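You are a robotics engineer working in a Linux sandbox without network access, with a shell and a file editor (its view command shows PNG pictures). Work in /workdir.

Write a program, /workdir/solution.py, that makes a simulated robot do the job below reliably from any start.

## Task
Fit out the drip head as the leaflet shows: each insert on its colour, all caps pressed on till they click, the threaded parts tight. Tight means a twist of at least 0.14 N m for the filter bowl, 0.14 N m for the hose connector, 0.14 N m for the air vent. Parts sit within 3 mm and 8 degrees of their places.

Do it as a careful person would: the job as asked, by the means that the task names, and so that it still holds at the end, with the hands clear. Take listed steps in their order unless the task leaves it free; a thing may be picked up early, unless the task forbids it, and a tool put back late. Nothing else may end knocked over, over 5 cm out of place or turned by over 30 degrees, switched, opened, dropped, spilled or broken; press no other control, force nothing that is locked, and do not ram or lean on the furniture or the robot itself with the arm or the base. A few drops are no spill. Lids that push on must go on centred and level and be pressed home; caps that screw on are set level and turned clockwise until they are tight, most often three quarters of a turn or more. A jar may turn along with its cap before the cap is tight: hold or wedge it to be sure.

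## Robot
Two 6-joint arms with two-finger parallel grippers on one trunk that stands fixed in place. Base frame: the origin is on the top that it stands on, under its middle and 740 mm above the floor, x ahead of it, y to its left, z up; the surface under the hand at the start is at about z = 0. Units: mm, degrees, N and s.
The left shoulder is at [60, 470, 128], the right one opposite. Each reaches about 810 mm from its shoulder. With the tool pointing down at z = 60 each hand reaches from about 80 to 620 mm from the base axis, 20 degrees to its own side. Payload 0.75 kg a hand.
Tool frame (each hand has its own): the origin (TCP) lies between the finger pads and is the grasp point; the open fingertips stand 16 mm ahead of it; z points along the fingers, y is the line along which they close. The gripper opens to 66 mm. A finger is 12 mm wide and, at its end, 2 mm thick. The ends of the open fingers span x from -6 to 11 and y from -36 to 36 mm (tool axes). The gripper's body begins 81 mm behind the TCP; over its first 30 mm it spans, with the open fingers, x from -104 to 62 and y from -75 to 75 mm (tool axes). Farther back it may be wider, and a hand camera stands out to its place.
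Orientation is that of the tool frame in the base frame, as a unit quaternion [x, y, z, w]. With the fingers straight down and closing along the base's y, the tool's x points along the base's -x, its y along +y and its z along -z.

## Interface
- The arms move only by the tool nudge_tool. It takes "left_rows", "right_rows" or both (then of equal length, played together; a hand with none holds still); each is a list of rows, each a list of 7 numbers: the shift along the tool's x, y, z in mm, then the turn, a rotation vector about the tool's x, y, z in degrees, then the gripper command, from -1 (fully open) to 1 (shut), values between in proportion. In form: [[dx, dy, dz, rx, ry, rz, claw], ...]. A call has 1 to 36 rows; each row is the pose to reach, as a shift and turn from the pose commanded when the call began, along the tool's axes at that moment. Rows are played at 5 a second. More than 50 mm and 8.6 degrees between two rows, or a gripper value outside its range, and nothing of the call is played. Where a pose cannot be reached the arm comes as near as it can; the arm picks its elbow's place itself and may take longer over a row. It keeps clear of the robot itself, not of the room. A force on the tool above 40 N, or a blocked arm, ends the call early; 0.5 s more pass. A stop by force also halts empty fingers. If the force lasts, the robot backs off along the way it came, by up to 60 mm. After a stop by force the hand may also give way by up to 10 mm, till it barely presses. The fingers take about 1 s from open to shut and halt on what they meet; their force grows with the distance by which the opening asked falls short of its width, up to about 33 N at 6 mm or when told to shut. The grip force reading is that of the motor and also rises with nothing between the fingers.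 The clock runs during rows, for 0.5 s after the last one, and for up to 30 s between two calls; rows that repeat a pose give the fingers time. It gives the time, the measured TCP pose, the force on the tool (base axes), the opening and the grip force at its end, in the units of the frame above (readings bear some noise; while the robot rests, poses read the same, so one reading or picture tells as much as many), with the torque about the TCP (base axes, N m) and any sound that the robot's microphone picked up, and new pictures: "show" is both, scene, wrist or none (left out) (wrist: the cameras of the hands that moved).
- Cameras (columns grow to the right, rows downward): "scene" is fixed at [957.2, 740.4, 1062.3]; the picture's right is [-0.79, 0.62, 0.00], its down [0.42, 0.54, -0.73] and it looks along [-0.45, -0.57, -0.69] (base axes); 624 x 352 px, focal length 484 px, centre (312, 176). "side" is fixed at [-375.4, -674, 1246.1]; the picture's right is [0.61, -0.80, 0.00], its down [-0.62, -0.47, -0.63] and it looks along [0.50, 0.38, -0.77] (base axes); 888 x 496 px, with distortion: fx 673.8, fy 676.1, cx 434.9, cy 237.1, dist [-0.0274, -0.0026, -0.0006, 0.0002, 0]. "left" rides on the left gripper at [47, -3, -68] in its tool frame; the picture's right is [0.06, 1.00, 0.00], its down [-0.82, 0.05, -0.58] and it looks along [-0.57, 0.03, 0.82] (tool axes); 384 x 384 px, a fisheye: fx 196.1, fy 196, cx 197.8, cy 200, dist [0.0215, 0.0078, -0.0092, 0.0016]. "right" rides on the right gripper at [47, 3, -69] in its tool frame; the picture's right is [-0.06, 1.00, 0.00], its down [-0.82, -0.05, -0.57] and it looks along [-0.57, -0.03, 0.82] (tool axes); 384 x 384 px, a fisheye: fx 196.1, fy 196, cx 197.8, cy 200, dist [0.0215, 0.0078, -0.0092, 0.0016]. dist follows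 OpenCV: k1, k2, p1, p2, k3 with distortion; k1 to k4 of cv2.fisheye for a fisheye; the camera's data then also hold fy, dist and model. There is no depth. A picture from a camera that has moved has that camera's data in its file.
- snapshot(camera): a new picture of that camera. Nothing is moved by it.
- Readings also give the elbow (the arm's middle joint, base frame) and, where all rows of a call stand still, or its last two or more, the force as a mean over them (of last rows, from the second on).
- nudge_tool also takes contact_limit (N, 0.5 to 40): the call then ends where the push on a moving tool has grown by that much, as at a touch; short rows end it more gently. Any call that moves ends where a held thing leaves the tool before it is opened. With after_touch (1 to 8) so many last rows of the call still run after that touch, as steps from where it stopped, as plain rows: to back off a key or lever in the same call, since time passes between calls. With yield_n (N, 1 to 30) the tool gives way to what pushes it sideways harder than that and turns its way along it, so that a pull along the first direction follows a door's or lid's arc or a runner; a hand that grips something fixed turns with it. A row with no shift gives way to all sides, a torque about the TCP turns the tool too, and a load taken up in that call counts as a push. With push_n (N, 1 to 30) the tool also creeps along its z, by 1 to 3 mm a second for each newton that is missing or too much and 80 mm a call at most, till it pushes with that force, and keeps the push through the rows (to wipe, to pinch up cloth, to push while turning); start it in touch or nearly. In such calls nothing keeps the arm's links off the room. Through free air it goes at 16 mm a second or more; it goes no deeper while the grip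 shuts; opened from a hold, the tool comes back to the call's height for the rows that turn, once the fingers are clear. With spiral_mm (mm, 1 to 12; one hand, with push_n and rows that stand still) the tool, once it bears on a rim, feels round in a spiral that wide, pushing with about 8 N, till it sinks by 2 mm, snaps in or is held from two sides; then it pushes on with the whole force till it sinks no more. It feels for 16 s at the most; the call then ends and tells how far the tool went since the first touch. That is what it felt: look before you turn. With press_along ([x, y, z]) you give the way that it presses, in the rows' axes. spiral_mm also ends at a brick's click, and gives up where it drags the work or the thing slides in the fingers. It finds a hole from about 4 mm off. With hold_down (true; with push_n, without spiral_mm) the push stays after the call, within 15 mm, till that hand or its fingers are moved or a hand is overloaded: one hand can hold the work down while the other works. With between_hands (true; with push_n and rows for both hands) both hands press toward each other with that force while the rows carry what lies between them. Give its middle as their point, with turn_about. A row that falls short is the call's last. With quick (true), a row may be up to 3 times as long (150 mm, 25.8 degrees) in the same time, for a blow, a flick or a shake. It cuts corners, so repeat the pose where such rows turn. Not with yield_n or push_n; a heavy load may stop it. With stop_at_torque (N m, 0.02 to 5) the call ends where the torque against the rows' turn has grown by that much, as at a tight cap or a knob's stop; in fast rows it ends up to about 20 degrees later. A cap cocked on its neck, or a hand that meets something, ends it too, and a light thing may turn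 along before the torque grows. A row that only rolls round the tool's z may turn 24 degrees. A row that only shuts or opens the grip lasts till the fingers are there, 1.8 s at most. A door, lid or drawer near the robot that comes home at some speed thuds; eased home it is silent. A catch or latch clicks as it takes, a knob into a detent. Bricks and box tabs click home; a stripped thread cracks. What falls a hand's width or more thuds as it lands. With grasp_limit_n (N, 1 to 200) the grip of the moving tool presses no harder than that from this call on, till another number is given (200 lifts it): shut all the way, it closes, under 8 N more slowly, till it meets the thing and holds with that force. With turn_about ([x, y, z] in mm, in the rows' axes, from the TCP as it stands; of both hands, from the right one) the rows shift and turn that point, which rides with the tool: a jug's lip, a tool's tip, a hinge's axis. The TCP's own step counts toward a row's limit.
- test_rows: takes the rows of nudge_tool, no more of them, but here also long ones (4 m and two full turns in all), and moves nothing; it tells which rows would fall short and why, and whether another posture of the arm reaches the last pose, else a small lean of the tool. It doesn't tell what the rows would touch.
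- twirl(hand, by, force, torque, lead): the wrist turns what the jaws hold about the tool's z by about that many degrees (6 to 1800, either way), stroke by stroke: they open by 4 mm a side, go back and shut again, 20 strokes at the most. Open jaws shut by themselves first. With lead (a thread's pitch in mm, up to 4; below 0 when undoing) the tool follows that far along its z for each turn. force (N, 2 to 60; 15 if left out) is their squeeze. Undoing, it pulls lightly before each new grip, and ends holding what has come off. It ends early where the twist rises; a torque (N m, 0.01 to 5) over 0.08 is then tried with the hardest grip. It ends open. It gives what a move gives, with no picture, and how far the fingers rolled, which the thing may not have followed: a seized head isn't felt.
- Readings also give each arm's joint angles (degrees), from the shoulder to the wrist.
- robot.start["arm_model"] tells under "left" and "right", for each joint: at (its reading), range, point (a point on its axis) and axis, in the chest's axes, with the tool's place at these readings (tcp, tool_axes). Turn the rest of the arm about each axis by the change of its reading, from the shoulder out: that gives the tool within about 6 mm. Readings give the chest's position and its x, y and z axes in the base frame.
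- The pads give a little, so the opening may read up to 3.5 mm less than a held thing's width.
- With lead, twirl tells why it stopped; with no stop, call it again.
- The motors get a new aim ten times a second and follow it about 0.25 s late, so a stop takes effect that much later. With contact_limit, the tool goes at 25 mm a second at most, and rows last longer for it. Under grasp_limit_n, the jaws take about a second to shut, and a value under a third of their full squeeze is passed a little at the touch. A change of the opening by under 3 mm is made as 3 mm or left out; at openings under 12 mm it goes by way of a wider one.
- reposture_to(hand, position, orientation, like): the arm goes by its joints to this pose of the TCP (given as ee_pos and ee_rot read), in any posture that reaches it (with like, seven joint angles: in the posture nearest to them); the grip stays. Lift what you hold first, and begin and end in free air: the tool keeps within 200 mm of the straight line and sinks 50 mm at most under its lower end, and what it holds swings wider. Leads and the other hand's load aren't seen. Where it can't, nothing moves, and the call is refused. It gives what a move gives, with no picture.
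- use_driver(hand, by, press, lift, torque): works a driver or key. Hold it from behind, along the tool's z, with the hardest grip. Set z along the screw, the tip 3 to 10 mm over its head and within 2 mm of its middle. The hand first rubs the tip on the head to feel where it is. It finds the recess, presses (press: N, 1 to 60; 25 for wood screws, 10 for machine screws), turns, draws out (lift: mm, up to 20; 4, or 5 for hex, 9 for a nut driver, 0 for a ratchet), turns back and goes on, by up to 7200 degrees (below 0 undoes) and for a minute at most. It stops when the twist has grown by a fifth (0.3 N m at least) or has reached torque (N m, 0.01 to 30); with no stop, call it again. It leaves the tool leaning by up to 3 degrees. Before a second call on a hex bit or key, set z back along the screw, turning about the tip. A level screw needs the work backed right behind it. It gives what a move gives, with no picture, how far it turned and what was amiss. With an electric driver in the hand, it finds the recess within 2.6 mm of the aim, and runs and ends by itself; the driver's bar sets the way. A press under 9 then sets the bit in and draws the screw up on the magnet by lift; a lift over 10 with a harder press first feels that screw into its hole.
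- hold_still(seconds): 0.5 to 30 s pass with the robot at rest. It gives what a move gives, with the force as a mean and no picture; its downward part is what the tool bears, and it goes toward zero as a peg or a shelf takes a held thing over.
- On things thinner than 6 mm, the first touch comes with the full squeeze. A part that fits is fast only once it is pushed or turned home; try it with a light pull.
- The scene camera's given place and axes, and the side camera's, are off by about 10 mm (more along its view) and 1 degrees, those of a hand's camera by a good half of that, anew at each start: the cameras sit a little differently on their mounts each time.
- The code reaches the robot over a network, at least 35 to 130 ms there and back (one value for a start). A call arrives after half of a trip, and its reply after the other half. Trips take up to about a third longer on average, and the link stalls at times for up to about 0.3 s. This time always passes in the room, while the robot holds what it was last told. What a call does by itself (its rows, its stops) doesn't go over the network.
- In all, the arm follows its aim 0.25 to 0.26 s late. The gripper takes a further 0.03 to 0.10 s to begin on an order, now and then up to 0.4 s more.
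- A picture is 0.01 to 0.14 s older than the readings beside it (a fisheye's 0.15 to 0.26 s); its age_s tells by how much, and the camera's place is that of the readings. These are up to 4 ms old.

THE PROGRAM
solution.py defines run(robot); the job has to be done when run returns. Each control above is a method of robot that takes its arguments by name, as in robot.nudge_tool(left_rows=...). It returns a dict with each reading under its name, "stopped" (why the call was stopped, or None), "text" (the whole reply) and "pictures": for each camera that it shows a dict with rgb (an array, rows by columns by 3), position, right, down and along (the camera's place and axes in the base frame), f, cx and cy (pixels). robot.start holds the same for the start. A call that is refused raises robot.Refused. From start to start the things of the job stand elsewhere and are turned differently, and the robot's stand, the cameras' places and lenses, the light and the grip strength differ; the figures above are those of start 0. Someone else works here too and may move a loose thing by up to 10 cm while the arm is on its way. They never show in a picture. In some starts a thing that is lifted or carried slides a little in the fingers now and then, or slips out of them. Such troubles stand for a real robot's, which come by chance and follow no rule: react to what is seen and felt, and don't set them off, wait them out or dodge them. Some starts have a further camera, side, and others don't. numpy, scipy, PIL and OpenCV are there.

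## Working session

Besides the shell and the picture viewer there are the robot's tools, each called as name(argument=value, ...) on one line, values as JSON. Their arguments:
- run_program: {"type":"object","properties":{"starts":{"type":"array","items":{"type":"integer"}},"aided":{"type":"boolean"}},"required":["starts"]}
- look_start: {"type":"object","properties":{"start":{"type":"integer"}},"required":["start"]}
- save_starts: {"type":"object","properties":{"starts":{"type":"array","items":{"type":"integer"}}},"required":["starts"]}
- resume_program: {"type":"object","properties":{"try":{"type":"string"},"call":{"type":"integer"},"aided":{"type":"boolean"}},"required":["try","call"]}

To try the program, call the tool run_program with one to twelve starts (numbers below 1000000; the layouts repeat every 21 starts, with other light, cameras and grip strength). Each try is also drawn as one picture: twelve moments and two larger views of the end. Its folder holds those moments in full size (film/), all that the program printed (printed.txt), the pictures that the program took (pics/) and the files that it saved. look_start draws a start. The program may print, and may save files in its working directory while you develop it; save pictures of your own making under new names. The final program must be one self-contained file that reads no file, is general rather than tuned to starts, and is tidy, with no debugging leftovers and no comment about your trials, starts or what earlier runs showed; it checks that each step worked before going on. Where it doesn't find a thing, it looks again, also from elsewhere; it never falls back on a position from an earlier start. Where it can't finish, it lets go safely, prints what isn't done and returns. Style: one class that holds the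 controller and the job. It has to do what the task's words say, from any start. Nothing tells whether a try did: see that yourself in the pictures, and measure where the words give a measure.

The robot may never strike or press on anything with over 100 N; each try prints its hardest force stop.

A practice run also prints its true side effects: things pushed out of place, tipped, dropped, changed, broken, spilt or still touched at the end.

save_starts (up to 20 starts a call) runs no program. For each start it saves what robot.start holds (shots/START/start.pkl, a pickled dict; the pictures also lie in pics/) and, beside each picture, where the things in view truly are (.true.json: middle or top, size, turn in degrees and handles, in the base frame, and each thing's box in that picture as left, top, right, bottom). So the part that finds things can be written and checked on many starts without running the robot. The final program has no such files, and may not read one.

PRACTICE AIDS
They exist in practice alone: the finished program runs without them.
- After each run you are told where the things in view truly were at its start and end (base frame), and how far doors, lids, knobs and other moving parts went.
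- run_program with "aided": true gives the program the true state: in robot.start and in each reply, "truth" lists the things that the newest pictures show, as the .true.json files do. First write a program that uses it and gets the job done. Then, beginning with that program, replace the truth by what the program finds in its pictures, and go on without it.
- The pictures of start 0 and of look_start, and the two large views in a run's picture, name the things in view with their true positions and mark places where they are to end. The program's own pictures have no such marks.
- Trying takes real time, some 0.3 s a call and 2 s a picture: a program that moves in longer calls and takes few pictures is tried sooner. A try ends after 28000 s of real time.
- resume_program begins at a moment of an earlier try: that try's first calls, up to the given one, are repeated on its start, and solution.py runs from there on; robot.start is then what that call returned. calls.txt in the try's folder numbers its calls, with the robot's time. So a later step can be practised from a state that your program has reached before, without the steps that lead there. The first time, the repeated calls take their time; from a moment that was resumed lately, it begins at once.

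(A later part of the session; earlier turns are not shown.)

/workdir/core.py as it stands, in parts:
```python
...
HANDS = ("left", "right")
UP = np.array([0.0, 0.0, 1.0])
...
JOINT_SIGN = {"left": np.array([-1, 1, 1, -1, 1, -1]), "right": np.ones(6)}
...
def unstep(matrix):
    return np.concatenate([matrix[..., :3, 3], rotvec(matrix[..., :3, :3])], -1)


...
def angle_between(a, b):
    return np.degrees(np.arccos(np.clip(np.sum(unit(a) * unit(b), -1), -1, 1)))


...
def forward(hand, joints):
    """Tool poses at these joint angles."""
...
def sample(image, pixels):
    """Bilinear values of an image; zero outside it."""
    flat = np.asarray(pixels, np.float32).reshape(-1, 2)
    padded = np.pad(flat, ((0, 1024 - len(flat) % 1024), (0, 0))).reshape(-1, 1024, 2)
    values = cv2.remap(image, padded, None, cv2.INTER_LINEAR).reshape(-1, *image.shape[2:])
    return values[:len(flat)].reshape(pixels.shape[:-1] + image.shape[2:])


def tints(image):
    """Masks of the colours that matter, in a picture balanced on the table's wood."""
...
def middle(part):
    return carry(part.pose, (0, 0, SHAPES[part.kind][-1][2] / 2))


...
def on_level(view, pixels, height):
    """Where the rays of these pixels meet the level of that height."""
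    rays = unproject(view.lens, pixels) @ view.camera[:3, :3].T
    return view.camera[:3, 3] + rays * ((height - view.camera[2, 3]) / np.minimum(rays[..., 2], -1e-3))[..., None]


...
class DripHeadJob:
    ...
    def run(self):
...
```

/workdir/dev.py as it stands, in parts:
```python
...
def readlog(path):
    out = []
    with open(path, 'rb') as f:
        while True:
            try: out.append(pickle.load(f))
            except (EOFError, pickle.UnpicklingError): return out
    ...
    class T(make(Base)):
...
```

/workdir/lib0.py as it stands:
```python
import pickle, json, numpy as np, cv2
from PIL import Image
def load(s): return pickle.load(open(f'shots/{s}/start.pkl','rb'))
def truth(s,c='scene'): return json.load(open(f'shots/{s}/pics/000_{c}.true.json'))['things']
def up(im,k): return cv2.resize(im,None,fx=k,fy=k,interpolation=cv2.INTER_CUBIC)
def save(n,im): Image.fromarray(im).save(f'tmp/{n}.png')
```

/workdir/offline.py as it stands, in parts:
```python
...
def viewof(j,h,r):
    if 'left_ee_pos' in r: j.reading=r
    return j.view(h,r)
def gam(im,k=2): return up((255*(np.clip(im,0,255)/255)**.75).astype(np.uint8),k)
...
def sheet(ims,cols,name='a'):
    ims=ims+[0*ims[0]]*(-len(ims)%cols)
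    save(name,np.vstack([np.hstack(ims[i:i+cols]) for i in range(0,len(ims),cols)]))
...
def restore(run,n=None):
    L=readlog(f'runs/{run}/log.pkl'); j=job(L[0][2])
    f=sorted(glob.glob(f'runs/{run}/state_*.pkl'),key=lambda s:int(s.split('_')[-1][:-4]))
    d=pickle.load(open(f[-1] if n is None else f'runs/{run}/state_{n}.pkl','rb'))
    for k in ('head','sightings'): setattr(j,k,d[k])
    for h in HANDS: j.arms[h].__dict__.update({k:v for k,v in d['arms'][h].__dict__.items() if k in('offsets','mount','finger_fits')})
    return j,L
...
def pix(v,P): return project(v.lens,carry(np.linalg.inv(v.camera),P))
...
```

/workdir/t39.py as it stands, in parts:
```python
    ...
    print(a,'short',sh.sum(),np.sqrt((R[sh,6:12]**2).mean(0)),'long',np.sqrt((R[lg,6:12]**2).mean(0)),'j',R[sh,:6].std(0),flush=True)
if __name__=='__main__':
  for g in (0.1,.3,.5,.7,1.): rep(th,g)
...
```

run_program(starts=[2,3,4,5,7,12], aided=true)

```text
start 2: the program ran to its end; ended at 310 s after 145 calls; force stops 0; side effects: none; picture: runs/016_start2/film.png
truly, at the start (base frame, mm): red flow insert middle [248.0, -259.0, 17.0], turned 127.0 degrees; blue flow insert middle [452.0, -368.0, 17.0], turned 86.0 degrees; yellow flow insert middle [355.0, -583.0, 17.0], turned 82.0 degrees; yellow flow insert middle [191.0, -492.0, 17.0], turned -160.0 degrees; red flow insert middle [482.0, -405.0, 17.0], turned 175.0 degrees; blue flow insert middle [400.0, -268.0, 17.0], turned 75.0 degrees; filter screen middle [351.0, 240.0, 28.0], turned -86.0 degrees; clear outlet cap middle [453.0, -34.0, 21.0], turned 77.0 degrees; clear outlet cap middle [462.0, -173.0, 21.0], turned 73.0 degrees; blanking cap middle [465.0, -483.0, 8.0], turned 137.0 degrees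; clear outlet cap middle [472.0, -97.0, 21.0], turned -160.0 degrees; clear outlet cap middle [297.0, -530.0, 21.0], turned 28.0 degrees; clear outlet cap middle [211.0, 19.0, 21.0], turned -137.0 degrees; clear outlet cap middle [150.0, -367.0, 21.0], turned 102.0 degrees; blanking cap middle [61.0, -279.0, 8.0], turned 106.0 degrees; filter bowl middle [138.0, -50.0, 33.0], turned -85.0 degrees
truly, at the end (base frame, mm): red flow insert middle [248.0, -259.0, 17.0], turned 127.0 degrees; blue flow insert middle [447.0, -355.0, 6.0], turned 19.0 degrees; yellow flow insert middle [355.0, -583.0, 17.0], turned 82.0 degrees; yellow flow insert middle [191.0, -492.0, 17.0], turned -160.0 degrees; red flow insert middle [543.0, -400.0, 6.0], turned 157.0 degrees; blue flow insert middle [400.0, -268.0, 17.0], turned 75.0 degrees; filter screen middle [330.0, 274.0, 15.0], turned -44.0 degrees; clear outlet cap middle [143.0, -194.0, 21.0], turned 96.0 degrees; clear outlet cap middle [480.0, -196.0, 21.0], turned 59.0 degrees; blanking cap middle [464.0, -504.0, 8.0], turned 141.0 degrees; clear outlet cap middle [472.0, -97.0, 21.0], turned -160.0 degrees; clear outlet cap middle [253.0, -544.0, 14.0], turned -39.0 degrees; clear outlet cap middle [211.0, 19.0, 21.0], turned -137.0 degrees; clear outlet cap middle [150.0, -367.0, 21.0], turned 102.0 degrees; blanking cap middle [12.0, -281.0, 8.0], turned 72.0 degrees; filter bowl middle [138.0, -58.0, 33.0], turned -88.0 degrees

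start 3: the program ran to its end; ended at 318 s after 155 calls; force stops 0; side effects: dh insert5 on the floor; picture: runs/016_start3/film.png
truly, at the start (base frame, mm): red flow insert middle [62.0, -317.0, 17.0], turned -89.0 degrees; blue flow insert middle [449.0, -392.0, 17.0], turned 0.0 degrees; yellow flow insert middle [492.0, -152.0, 17.0], turned -132.0 degrees; yellow flow insert middle [333.0, -332.0, 17.0], turned -23.0 degrees; red flow insert middle [472.0, -463.0, 17.0], turned -15.0 degrees; blue flow insert middle [97.0, -130.0, 17.0], turned 11.0 degrees; filter screen middle [119.0, 89.0, 28.0], turned -148.0 degrees; clear outlet cap middle [477.0, -255.0, 21.0], turned -29.0 degrees; clear outlet cap middle [171.0, -380.0, 21.0], turned -13.0 degrees; blanking cap middle [397.0, -280.0, 8.0], turned 160.0 degrees; clear outlet cap middle [483.0, -323.0, 21.0], turned -41.0 degrees; clear outlet cap middle [473.0, -34.0, 21.0], turned -2.0 degrees; clear outlet cap middle [141.0, -67.0, 21.0], turned -141.0 degrees; clear outlet cap middle [527.0, -483.0, 21.0], turned -86.0 degrees; blanking cap middle [231.0, -515.0, 8.0], turned -13.0 degrees; filter bowl middle [219.0, 272.0, 33.0], turned 11.0 degrees
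truly, at the end (base frame, mm): red flow insert middle [62.0, -317.0, 17.0], turned -89.0 degrees; blue flow insert middle [358.0, -404.0, 6.0], turned 84.0 degrees; yellow flow insert middle [492.0, -152.0, 17.0], turned -132.0 degrees; yellow flow insert middle [333.0, -332.0, 17.0], turned -23.0 degrees; red flow insert middle [474.0, -670.0, -734.0], turned -41.0 degrees; blue flow insert middle [97.0, -130.0, 17.0], turned 11.0 degrees; filter screen middle [163.0, 85.0, 15.0], turned -92.0 degrees; clear outlet cap middle [410.0, -258.0, 21.0], turned -30.0 degrees; clear outlet cap middle [171.0, -380.0, 21.0], turned -13.0 degrees; blanking cap middle [304.0, -296.0, 14.0], turned 42.0 degrees; clear outlet cap middle [476.0, -290.0, 14.0], turned 49.0 degrees; clear outlet cap middle [466.0, -17.0, 21.0], turned 6.0 degrees; clear outlet cap middle [141.0, -67.0, 21.0], turned -141.0 degrees; clear outlet cap middle [498.0, -401.0, 21.0], turned -74.0 degrees; blanking cap middle [231.0, -515.0, 8.0], turned -13.0 degrees; filter bowl middle [215.0, 275.0, 33.0], turned 7.0 degrees

start 4: the program ran to its end; ended at 335 s after 163 calls; force stops 0; side effects: none; picture: runs/016_start4/film.png
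truly, at the start (base frame, mm): red flow insert middle [506.0, -345.0, 17.0], turned -18.0 degrees; blue flow insert middle [285.0, -526.0, 17.0], turned -116.0 degrees; yellow flow insert middle [378.0, -375.0, 17.0], turned 81.0 degrees; yellow flow insert middle [415.0, -300.0, 17.0], turned 110.0 degrees; red flow insert middle [140.0, -342.0, 17.0], turned -15.0 degrees; blue flow insert middle [456.0, -261.0, 17.0], turned 7.0 degrees; filter screen middle [170.0, 87.0, 28.0], turned 152.0 degrees; clear outlet cap middle [20.0, -228.0, 21.0], turned 69.0 degrees; clear outlet cap middle [84.0, -132.0, 21.0], turned -4.0 degrees; blanking cap middle [419.0, -389.0, 8.0], turned -162.0 degrees; clear outlet cap middle [467.0, -51.0, 21.0], turned 27.0 degrees; clear outlet cap middle [356.0, -295.0, 21.0], turned 112.0 degrees; clear outlet cap middle [469.0, -547.0, 21.0], turned 38.0 degrees; clear outlet cap middle [478.0, -143.0, 21.0], turned 171.0 degrees; blanking cap middle [417.0, -483.0, 8.0], turned 27.0 degrees; filter bowl middle [497.0, 203.0, 33.0], turned -117.0 degrees
truly, at the end (base frame, mm): red flow insert middle [463.0, -443.0, 6.0], turned -106.0 degrees; blue flow insert middle [285.0, -526.0, 17.0], turned -116.0 degrees; yellow flow insert middle [378.0, -375.0, 17.0], turned 81.0 degrees; yellow flow insert middle [415.0, -300.0, 17.0], turned 110.0 degrees; red flow insert middle [140.0, -342.0, 17.0], turned -15.0 degrees; blue flow insert middle [433.0, -266.0, 6.0], turned 27.0 degrees; filter screen middle [91.0, 22.0, 15.0], turned 78.0 degrees; clear outlet cap middle [20.0, -228.0, 21.0], turned 69.0 degrees; clear outlet cap middle [48.0, -114.0, 14.0], turned 102.0 degrees; blanking cap middle [590.0, -375.0, 8.0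], turned 120.0 degrees; clear outlet cap middle [443.0, 4.0, 14.0], turned 122.0 degrees; clear outlet cap middle [330.0, -413.0, 14.0], turned 156.0 degrees; clear outlet cap middle [469.0, -547.0, 21.0], turned 38.0 degrees; clear outlet cap middle [459.0, -35.0, 14.0], turned 121.0 degrees; blanking cap middle [463.0, -403.0, 8.0], turned -33.0 degrees; filter bowl middle [552.0, 213.0, 33.0], turned -116.0 degrees

start 5: the program ran to its end; ended at 338 s after 153 calls; force stops 0; side effects: none; picture: runs/016_start5/film.png
truly, at the start (base frame, mm): red flow insert middle [358.0, -207.0, 17.0], turned 172.0 degrees; blue flow insert middle [65.0, -230.0, 17.0], turned 34.0 degrees; yellow flow insert middle [401.0, -291.0, 17.0], turned -102.0 degrees; yellow flow insert middle [401.0, -417.0, 17.0], turned -98.0 degrees; red flow insert middle [432.0, -385.0, 17.0], turned -44.0 degrees; blue flow insert middle [209.0, -50.0, 17.0], turned -122.0 degrees; filter screen middle [203.0, 64.0, 28.0], turned 60.0 degrees; clear outlet cap middle [106.0, -55.0, 21.0], turned 82.0 degrees; clear outlet cap middle [103.0, -130.0, 21.0], turned -138.0 degrees; blanking cap middle [508.0, -529.0, 8.0], turned -56.0 degrees; clear outlet cap middle [372.0, -349.0, 21.0], turned 93.0 degrees; clear outlet cap middle [455.0, -130.0, 21.0], turned -176.0 degrees; clear outlet cap middle [531.0, -333.0, 21.0], turned 157.0 degrees; clear outlet cap middle [379.0, -251.0, 21.0], turned 88.0 degrees; blanking cap middle [488.0, -191.0, 8.0], turned 96.0 degrees; filter bowl middle [402.0, 272.0, 33.0], turned -95.0 degrees
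truly, at the end (base frame, mm): red flow insert middle [221.0, -158.0, 6.0], turned -145.0 degrees; blue flow insert middle [76.0, -313.0, 6.0], turned 5.0 degrees; yellow flow insert middle [401.0, -291.0, 17.0], turned -102.0 degrees; yellow flow insert middle [401.0, -417.0, 17.0], turned -98.0 degrees; red flow insert middle [432.0, -385.0, 17.0], turned -44.0 degrees; blue flow insert middle [209.0, -50.0, 17.0], turned -122.0 degrees; filter screen middle [126.0, 40.0, 15.0], turned 111.0 degrees; clear outlet cap middle [106.0, -55.0, 21.0], turned 82.0 degrees; clear outlet cap middle [103.0, -130.0, 21.0], turned -138.0 degrees; blanking cap middle [521.0, -543.0, 8.0], turned -105.0 degrees; clear outlet cap middle [294.0, -445.0, 14.0], turned 39.0 degrees; clear outlet cap middle [461.0, -178.0, 14.0], turned -134.0 degrees; clear outlet cap middle [577.0, -340.0, 14.0], turned 144.0 degrees; clear outlet cap middle [496.0, -364.0, 14.0], turned -18.0 degrees; blanking cap middle [495.0, -288.0, 8.0], turned 93.0 degrees; filter bowl middle [385.0, 331.0, 33.0], turned -93.0 degrees

start 7: the program ran to its end; ended at 300 s after 145 calls; force stops 0; side effects: none; picture: runs/016_start7/film.png
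truly, at the start (base frame, mm): red flow insert middle [203.0, -163.0, 17.0], turned 172.0 degrees; blue flow insert middle [366.0, -357.0, 17.0], turned 102.0 degrees; yellow flow insert middle [367.0, -415.0, 17.0], turned -171.0 degrees; yellow flow insert middle [150.0, -365.0, 17.0], turned -154.0 degrees; red flow insert middle [356.0, -498.0, 17.0], turned 149.0 degrees; blue flow insert middle [249.0, -115.0, 17.0], turned 113.0 degrees; filter screen middle [212.0, 140.0, 28.0], turned -169.0 degrees; clear outlet cap middle [576.0, -361.0, 21.0], turned 123.0 degrees; clear outlet cap middle [304.0, -484.0, 21.0], turned -60.0 degrees; blanking cap middle [212.0, -210.0, 8.0], turned 5.0 degrees; clear outlet cap middle [571.0, -528.0, 21.0], turned 21.0 degrees; clear outlet cap middle [433.0, -370.0, 21.0], turned 44.0 degrees; clear outlet cap middle [102.0, -281.0, 21.0], turned 164.0 degrees; clear outlet cap middle [481.0, -260.0, 21.0], turned 70.0 degrees; blanking cap middle [473.0, -137.0, 8.0], turned -176.0 degrees; filter bowl middle [438.0, 394.0, 33.0], turned 55.0 degrees
truly, at the end (base frame, mm): red flow insert middle [203.0, -163.0, 17.0], turned 172.0 degrees; blue flow insert middle [313.0, -293.0, 6.0], turned 143.0 degrees; yellow flow insert middle [367.0, -415.0, 17.0], turned -171.0 degrees; yellow flow insert middle [150.0, -365.0, 17.0], turned -154.0 degrees; red flow insert middle [343.0, -454.0, 6.0], turned 172.0 degrees; blue flow insert middle [249.0, -115.0, 17.0], turned 113.0 degrees; filter screen middle [152.0, 127.0, 15.0], turned -98.0 degrees; clear outlet cap middle [576.0, -361.0, 21.0], turned 123.0 degrees; clear outlet cap middle [254.0, -517.0, 21.0], turned -62.0 degrees; blanking cap middle [104.0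, -201.0, 14.0], turned -4.0 degrees; clear outlet cap middle [578.0, -464.0, 21.0], turned 39.0 degrees; clear outlet cap middle [433.0, -370.0, 21.0], turned 44.0 degrees; clear outlet cap middle [140.0, -276.0, 21.0], turned 160.0 degrees; clear outlet cap middle [457.0, -287.0, 21.0], turned 60.0 degrees; blanking cap middle [414.0, -80.0, 8.0], turned -71.0 degrees; filter bowl middle [438.0, 394.0, 33.0], turned 55.0 degrees

start 12: the program ran to its end; ended at 328 s after 155 calls; force stops 0; side effects: none; picture: runs/016_start12/film.png
truly, at the start (base frame, mm): red flow insert middle [513.0, -361.0, 17.0], turned 175.0 degrees; blue flow insert middle [166.0, -70.0, 17.0], turned 168.0 degrees; yellow flow insert middle [112.0, -337.0, 17.0], turned 89.0 degrees; yellow flow insert middle [223.0, 63.0, 17.0], turned -47.0 degrees; red flow insert middle [224.0, -12.0, 17.0], turned 0.0 degrees; blue flow insert middle [427.0, -204.0, 17.0], turned -32.0 degrees; filter screen middle [337.0, 319.0, 28.0], turned 98.0 degrees; clear outlet cap middle [388.0, -430.0, 21.0], turned 75.0 degrees; clear outlet cap middle [414.0, -352.0, 21.0], turned -85.0 degrees; blanking cap middle [476.0, -101.0, 8.0], turned -40.0 degrees; clear outlet cap middle [381.0, -288.0, 21.0], turned -117.0 degrees; clear outlet cap middle [206.0, -140.0, 21.0], turned -22.0 degrees; clear outlet cap middle [475.0, -178.0, 21.0], turned -37.0 degrees; clear outlet cap middle [494.0, -267.0, 21.0], turned 51.0 degrees; blanking cap middle [167.0, -322.0, 8.0], turned 25.0 degrees; filter bowl middle [157.0, 128.0, 33.0], turned -76.0 degrees
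truly, at the end (base frame, mm): red flow insert middle [547.0, -320.0, 6.0], turned -10.0 degrees; blue flow insert middle [166.0, -70.0, 17.0], turned 168.0 degrees; yellow flow insert middle [112.0, -337.0, 17.0], turned 89.0 degrees; yellow flow insert middle [223.0, 63.0, 17.0], turned -47.0 degrees; red flow insert middle [93.0, 43.0, 6.0], turned 53.0 degrees; blue flow insert middle [531.0, -207.0, 6.0], turned -49.0 degrees; filter screen middle [250.0, 205.0, 15.0], turned 153.0 degrees; clear outlet cap middle [388.0, -430.0, 21.0], turned 75.0 degrees; clear outlet cap middle [497.0, -336.0, 14.0], turned 93.0 degrees; blanking cap middle [438.0, -36.0, 8.0], turned -39.0 degrees; clear outlet cap middle [391.0, -317.0, 21.0], turned -113.0 degrees; clear outlet cap middle [206.0, -140.0, 21.0], turned -22.0 degrees; clear outlet cap middle [341.0, -247.0, 14.0], turned -170.0 degrees; clear outlet cap middle [483.0, -221.0, 14.0], turned 13.0 degrees; blanking cap middle [167.0, -322.0, 8.0], turned 25.0 degrees; filter bowl middle [151.0, 131.0, 33.0], turned -88.0 degrees
```

```bash
cd /workdir && cat > t40.py <<'E'
from offline import *
import sys,collections
NAMES={'red flow insert':'red','blue flow insert':'blue','yellow flow insert':'yellow','filter screen':'screen','clear outlet cap':'cap','blanking cap':'blank','filter bowl':'bowl'}
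D=[]
for d in sorted(glob.glob('runs/016_start*')):
    j,L=restore(d[5:]); j.rack=pickle.load(open(sorted(glob.glob(d+'/state_*'),key=len)[0],'rb'))['rack']
    for l in L[1:]:
        if l[3].startswith('drop') and l[2].get('pictures') and len(l[1].get('left_rows',l[1].get('right_rows',[])))and l[2][list(l[2]['pictures'])[0]+'_gripper_width']>60:
            h=list(l[2]['pictures'])[0]; v=viewof(j,h,l[2]); v.n=l[4]['n']; v.truth=l[2].get('truth'); v.kind=l[3][5:]; v.run=d[5:]; v.head=j.head; v.rack=j.rack; D.append(v)
pickle.dump(D,open('tmp/drops.pkl','wb')); print(len(D))
print(D[0].truth[0])
E
python3 t40.py; grep -h -A3 "DROP\|fail" runs/016_start{2,4}/dev.txt | grep "DROP\|new\|truth\|fail" | cut -c1-200 | head -60
```

```text
123
{'name': 'red flow insert', 'centre': [513.0, -361.0, 17.0], 'size': [12.0, 12.0, 34.0], 'yaw': 175.0, 'tilt': 0, 'foot_top_z': [0.0, 34.0]}
[52 t125] DROP bowl [150.15 -54.01 167.78] [-0.  0.  0.]
[53 t126]    new [('bowl', 151, -56, 33, 0)]
[54 t129]    new [('yellow', 40, 60, 6, 90), ('yellow', 282, 34, 18, 90), ('bowl', 150, -56, 33, 0)]
[54 t129]    truth []
[63 t150] DROP vent [445.36 189.48 118.59] [25.13 16.38  0.  ]
[64 t151]    new []
[65 t154]    new []
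[65 t154]    truth []
[73 t169] DROP screen [362.97 247.53 136.04] [ -4.03 -29.73   0.  ]
[74 t170]    new [('vent', 368, 145, 16, 90)]
[75 t173]    new [('vent', 366, 146, 16, 90)]
[75 t173]    truth []
[84 t191] DROP blank [ 482.69 -499.95  125.33] [0. 0. 0.]
[85 t192]    new [('blank', 481, -502, 8, 0)]
[86 t195]    new [('blank', 480, -502, 8, 0)]
[86 t195]    truth [('blanking ', [464.0, -504.0, 8.0], 0, [0.0, 16.0])]
[94 t212] DROP blank [  75.09 -269.24   99.36] [-0. -0.  0.]
[95 t213]    new [('blank', 27, -276, 8, 0)]
[96 t216]    new [('blank', 27, -278, 8, 0)]
[96 t216]    truth [('blanking ', [12.0, -281.0, 8.0], 0, [0.0, 16.0])]
[104 t236] DROP cap [ 194.8  -145.3    75.45] [17.62 24.28  0.  ]
[105 t237]    new []
[105 t237]    truth []
[113 t252] DROP cap [ 487.41 -178.47  137.06] [-0. -0.  0.]
[114 t253]    new [('cap', 493, -193, 15, 0)]
[115 t256]    new [('cap', 494, -193, 15, 0)]
[115 t256]    truth [('clear out', [480.0, -196.0, 21.0], 0, [0.0, 42.0])]
[123 t271] DROP cap [ 305.43 -515.89  138.42] [-0. -0.  0.]
[124 t272]    new [('cap', 274, -541, 13, 90)]
[125 t275]    new [('cap', 272, -540, 13, 90)]
[125 t275]    truth [('clear out', [253.0, -544.0, 14.0], 90, [-2.0, 29.0])]
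[125 t275] fail cap 
[134 t291] DROP red [ 547.05 -424.56  140.46] [-12.25 -27.39   0.  ]
[135 t292]    new [('red', 559, -397, 6, 90)]
[135 t292]    truth [('red flow ', [543.0, -400.0, 6.0], 90, [-2.0, 14.0])]
[143 t306] DROP blue [ 467.76 -358.89  115.32] [0. 0. 0.]
[144 t307]    new [('blue', 464, -352, 6, 90)]
[145 t310]    new [('blue', 463, -353, 6, 90)]
[145 t310]    truth [('blue flow', [447.0, -355.0, 6.0], 90, [-2.0, 14.0])]
[51 t120] DROP bowl [505.12 205.07 169.54] [-29.92  -2.13   0.  ]
[52 t122]    new []
[53 t124]    new [('bowl', 562, 212, 33, 0)]
[53 t124]    truth [('filter bo', [552.0, 213.0, 33.0], 0, [0.0, 66.0])]
[61 t139] DROP connector [345.04 315.12 147.66] [26.21 14.59  0.  ]
[62 t140]    new []
[63 t143]    new []
[63 t143]    truth []
[71 t160] DROP vent [ 75.18 159.91 117.67] [-21.41  21.01   0.  ]
[72 t161]    new [('vent', -1, 168, 20, 0)]
[73 t164]    new [('vent', -2, 168, 16, 90)]
[73 t164]    truth []
[81 t177] DROP screen [176.2   82.24 135.7 ] [13.7  26.69  0.  ]
[82 t178]    new [('red', 116, 13, 6, 90)]
[83 t181]    new [('red', 120, 20, 6, 90)]
[83 t181]    truth [('filter sc', [91.0, 22.0, 15.0], 90, [0.0, 30.0])]
[92 t201] DROP blank [ 517.74 -444.71  126.13] [-28.86  -8.18   0.  ]
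[93 t202]    new []
[94 t205]    new [('blank', 596, -379, 8, 0)]
[94 t205]    truth [('blanking ', [590.0, -375.0, 8.0], 180, [0.0, 16.0])]
[102 t220] DROP blank [ 408.82 -469.68  100.11] [-29.69   4.29   0.  ]
```

```bash
cd /workdir && python3 - <<'E'
from offline import *
for d in sorted(glob.glob('runs/016_start*'))+sorted(glob.glob('runs/015_start*')):
    L=readlog(d+'/log.pkl'); r=L[0][2]; out=[]
    for h in HANDS:
        q=np.delete(np.array(r[h+'_joint angles'],float),2)*JOINT_SIGN[h]; out.append(r[h+'_ee_pos']-forward(h,q)[:3,3])
    f=sorted(glob.glob(d+'/state_*.pkl'),key=lambda s:int(s.split('_')[-1][:-4]))
    if not f: continue
    s=pickle.load(open(f[0],'rb')); T=np.array([t['centre'] for t in r['truth']]); E=[]
    for p in s['parts']:
        m=middle(p); k=np.linalg.norm((T-m)[:,:2],axis=1).argmin()
        if np.linalg.norm((T[k]-m)[:2])<25 and p.votes>.5: E.append((m-T[k])[:2])
    print(d[5:],*out,r['chest position'],'seen-true',np.median(E,0),np.std(E,0),unstep(s['head'])[[0,1,5]])
E
```

```text
016_start12 [ 0.34  0.13 -0.29] [-0.14 -0.06  0.16] [0.0, -0.1, 127.8] seen-true [-1.62 -0.93] [1.15 1.6 ] [328.7  -69.96  -0.  ]
016_start2 [ 0.37  0.11 -0.11] [ 0.24 -0.1   0.22] [-0.1, -0.0, 128.0] seen-true [14.14  2.12] [2.02 2.74] [ 343.06 -116.98    0.59]
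016_start3 [-0.23 -0.25  0.08] [-0.08  0.19 -0.04] [-0.0, 0.1, 127.9] seen-true [-0.09 -3.13] [2.4  2.72] [330.69 -71.52  -0.59]
016_start4 [-0.29  0.15  0.29] [ 0.53  0.41 -0.12] [0.0, -0.0, 127.9] seen-true [ 5.07 -1.28] [1.7  2.17] [ 334.98 -119.53   -0.32]
016_start5 [ 0.45  0.04 -0.06] [ 0.25 -0.12  0.1 ] [0.1, 0.0, 128.0] seen-true [ 0.34 -3.53] [1.17 3.08] [329.8  -72.69   0.01]
016_start7 [-0.08 -0.06  0.32] [ 0.45 -0.03 -0.13] [-0.1, 0.1, 128.0] seen-true [ 5.19 -3.68] [2.01 1.57] [ 334.63 -121.91    0.11]
015_start0 [0.36 0.09 0.27] [-0.05  0.06  0.08] [-0.1, -0.0, 128.0] seen-true [ 0.14 -6.73] [2.87 2.54] [330.66 -74.21  -0.52]
015_start11 [-0.28  0.19  0.41] [0.14 0.16 0.04] [0.1, -0.1, 128.0] seen-true [5.49 0.19] [1.79 1.6 ] [335.   -68.63   0.09]
015_start13 [-0.02 -0.11  0.14] [ 0.29 -0.11 -0.13] [-0.1, 0.3, 128.1] seen-true [ 3.3  -4.36] [2.44 2.28] [ 283.08 -174.05   -0.31]
015_start15 [ 0.03 -0.07 -0.08] [ 0.1  -0.15 -0.17] [-0.0, 0.0, 128.0] seen-true [-0.29 -2.42] [1.5  1.89] [ 280.15 -120.92   -0.29]
015_start19 [-0.3  -0.05  0.3 ] [ 0.24  0.24 -0.31] [-0.2, 0.1, 127.9] seen-true [ 6.97 -0.38] [3.04 2.84] [334.32 -68.85   0.78]
015_start20 [-0.08 -0.04  0.25] [ 0.13 -0.05  0.21] [0.1, 0.0, 127.9] seen-true [13.03 -1.42] [2.41 2.92] [344.61 -71.19  -0.09]
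015_start9 [0.14 0.41 0.6 ] [ 0.32  0.14 -0.32] [-0.0, 0.1, 127.9] seen-true [ 1.8  -3.45] [1.61 2.13] [331.83 -72.71   0.34]
```

```bash
cd /workdir && cat > t41.py <<'E'
from offline import *
import sys
NAMES={'red flow insert':'red','blue flow insert':'blue','yellow flow insert':'yellow','filter screen':'screen','clear outlet cap':'cap','blanking cap':'blank','filter bowl':'bowl'}
D=pickle.load(open('tmp/drops.pkl','rb'))
def off(v): return np.array([v.head[0,3]-330,-2.5,0])
def crop(v,P,half=45,k=2.4):
    c=pix(v,P); im=cv2.getRectSubPix(v.lens['rgb'],(2*half,2*half),tuple(map(float,c))); return gam(im,k)
if __name__=='__main__':
  ims=[]; kind=sys.argv[1]
  for v in D:
    if v.kind!=kind and kind not in('blank','cap'): continue
    if kind in('vent','connector'):
        m=v.tints['green' if kind=='vent' else 'orange']&(v.free>0); m=cv2.morphologyEx(m.astype(np.uint8),cv2.MORPH_OPEN,np.ones((5,5),np.uint8))
        if m.sum()>60: ims.append(crop(v,on_level(v,np.median(np.argwhere(m),0)[::-1],14))); cv2.putText(ims[-1],f'{v.run[9:]}/{v.n}',(2,14),0,.5,(255,255,255),1)
        continue
    for t in v.truth:
        if NAMES.get(t['name'])==kind and (t['tilt']>20 or (kind=='blank' and v.kind==kind)):
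            P=t['centre']+off(v); ray=P-v.camera[:3,3]
            if angle_between(ray,-UP)<35 and sample(v.free,pix(v,P)[None])[0]>.9:
                ims.append(crop(v,P)); cv2.putText(ims[-1],f"{v.run[9:]}/{v.n} t{t['tilt']} y{t['yaw']:.0f}",(2,14),0,.5,(255,255,255),1)
  print(len(ims)); sheet(ims[:24],6,sys.argv[2] if len(sys.argv)>2 else 'a')
E
python3 t41.py cap a; python3 t41.py blank b
```

```text
30
19
```

View /workdir/tmp/a.png

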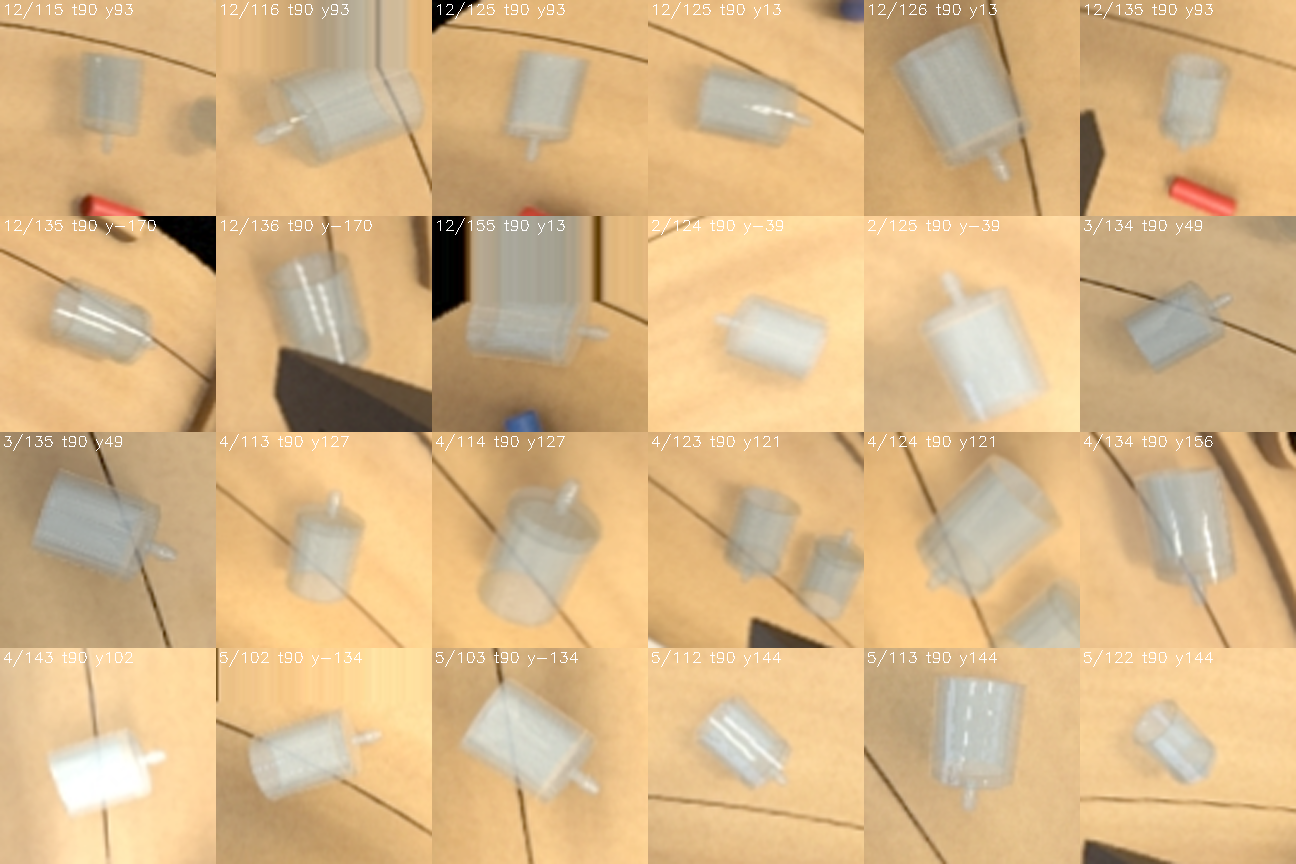

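View /workdir/tmp/b.png

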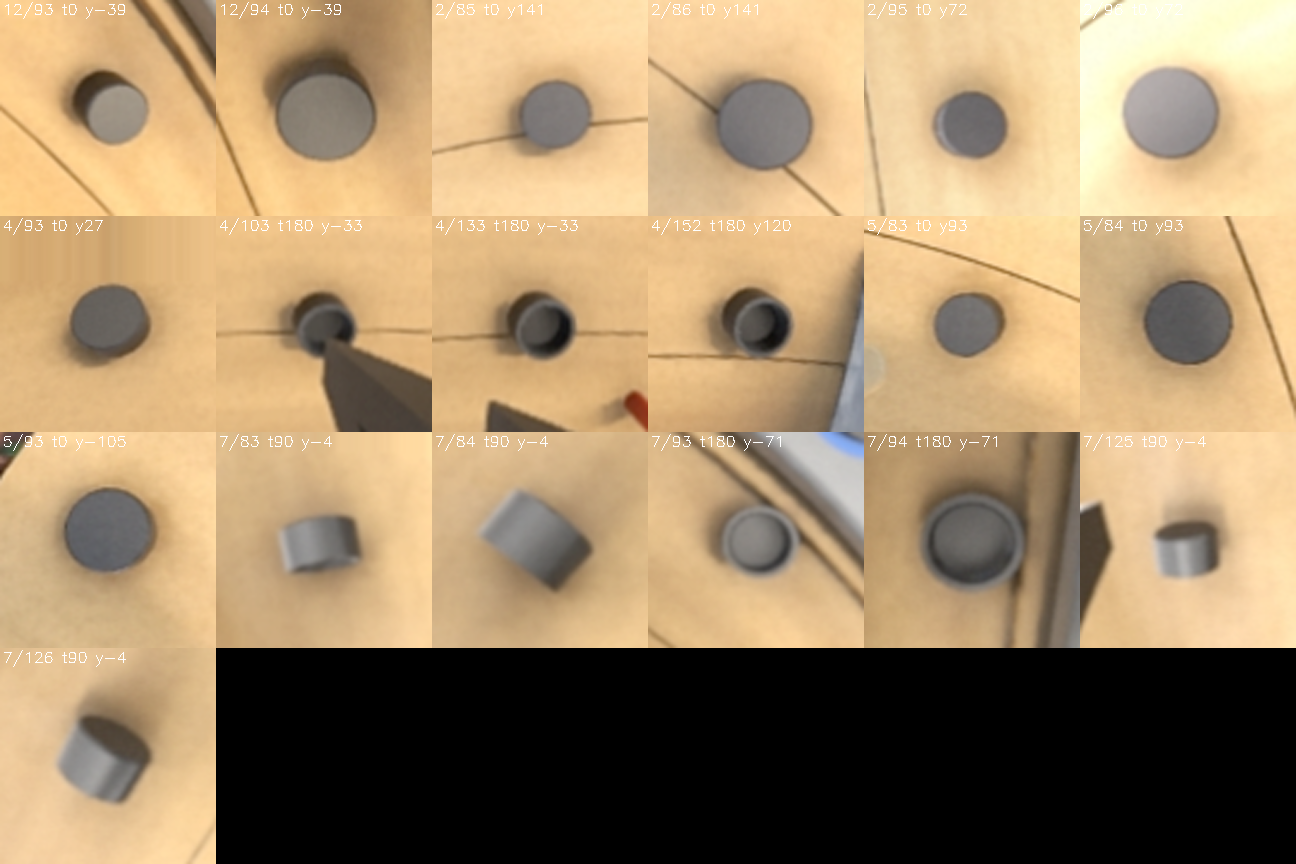

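```bash
cd /workdir && python3 t41.py vent a; python3 t41.py connector b; python3 t41.py screen c; python3 -c "
import cv2,numpy as np
I=[cv2.imread(f'tmp/{x}.png') for x in 'abc']; cv2.imwrite('tmp/a.png',cv2.resize(np.vstack(I),None,fx=.8,fy=.8,interpolation=cv2.INTER_AREA))"
```

```text
9
6
8
```

View /workdir/tmp/a.png

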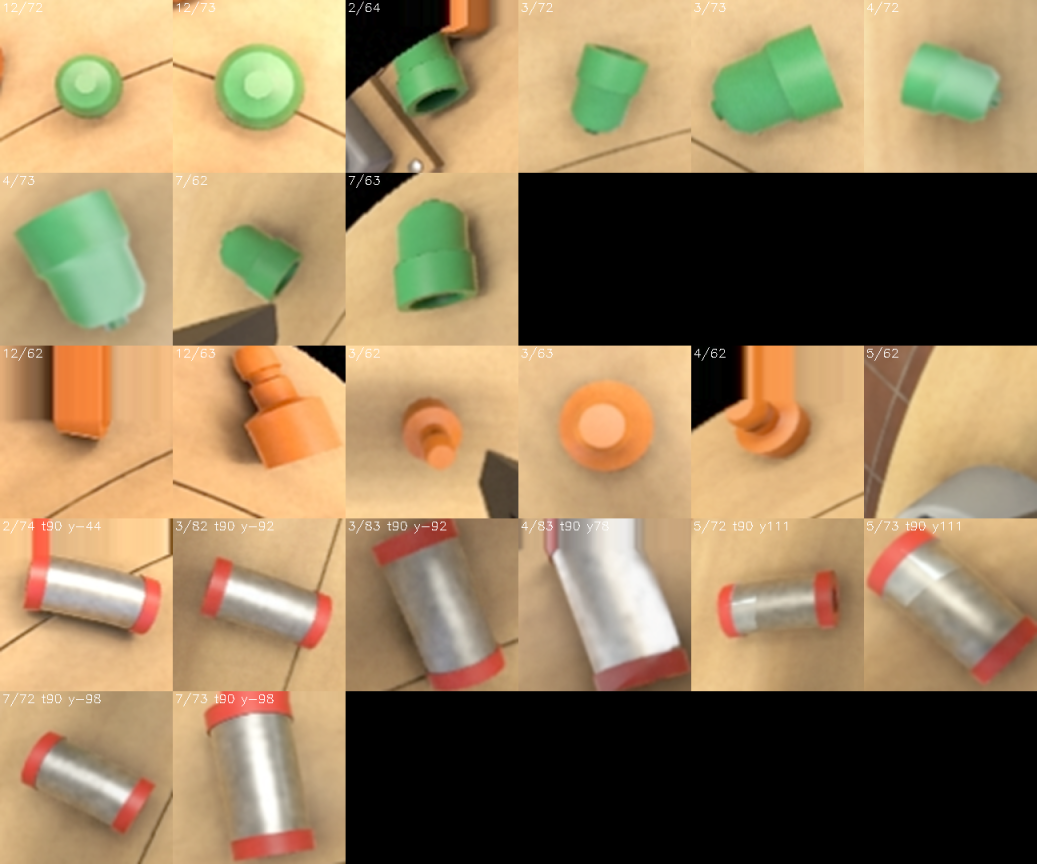

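```bash
cd /workdir && cat > t42.py <<'E'
"""collects all views (survey + drops + job) with truth into one pickle for detector tests"""
from offline import *
import sys
V=[]
for d in sorted(glob.glob('runs/016_start*'))+sorted(glob.glob('runs/015_start*')):
    f=sorted(glob.glob(d+'/state_*.pkl'),key=lambda s:int(s.split('_')[-1][:-4]))
    if not f: continue
    S=[(int(x.split('_')[-1][:-4]),pickle.load(open(x,'rb'))) for x in f]
    j,L=restore(d[5:],S[0][0]); T=np.array([t['centre'] for t in L[0][2]['truth']]); E=[]
    for p in S[0][1]['parts']:
        m=middle(p); k=np.linalg.norm((T-m)[:,:2],axis=1).argmin()
        if np.linalg.norm((T[k]-m)[:2])<25 and p.votes>.5: E.append((m-T[k])*(1,1,0))
    for l in L[1:]:
        n=l[4]['n']
        if n<17 or not l[2].get('pictures') or l[2]['stopped']: continue
        h=list(l[2]['pictures'])[0]; r=l[2]
        if r[h+'_grasp_force']>15 and r[h+'_gripper_width']<50: continue
        if d[5:8]=='015' and l[3]!='survey' and r[h+'_ee_pos'][2]<72: continue
        fitted=[s for k,s in S if k<=n]; fitted=fitted[-1]['fitted'] if fitted else []
        V.append(Record(run=d[5:],n=n,tag=l[3],hand=h,reply=r,off=np.median(E,0),head=j.head,rack=S[0][1]['rack'],fitted=[Record(kind=p.kind,seat=p.seat) for p in fitted],arm=(j.arms[h].offsets,j.arms[h].mount)))
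pickle.dump(V,open('tmp/allviews.pkl','wb')); print(len(V))
E
python3 t42.py; ls -la tmp/allviews.pkl; df -h . | tail -1; free -g | head -2
```

```text
901
-rw-r--r-- 1 agent agent 403061579 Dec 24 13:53 tmp/allviews.pkl
/dev/vda        252G  6.5G   75G   8% /
               total        used        free      shared  buff/cache   available
Mem:               3           0           1           0           2           3
```

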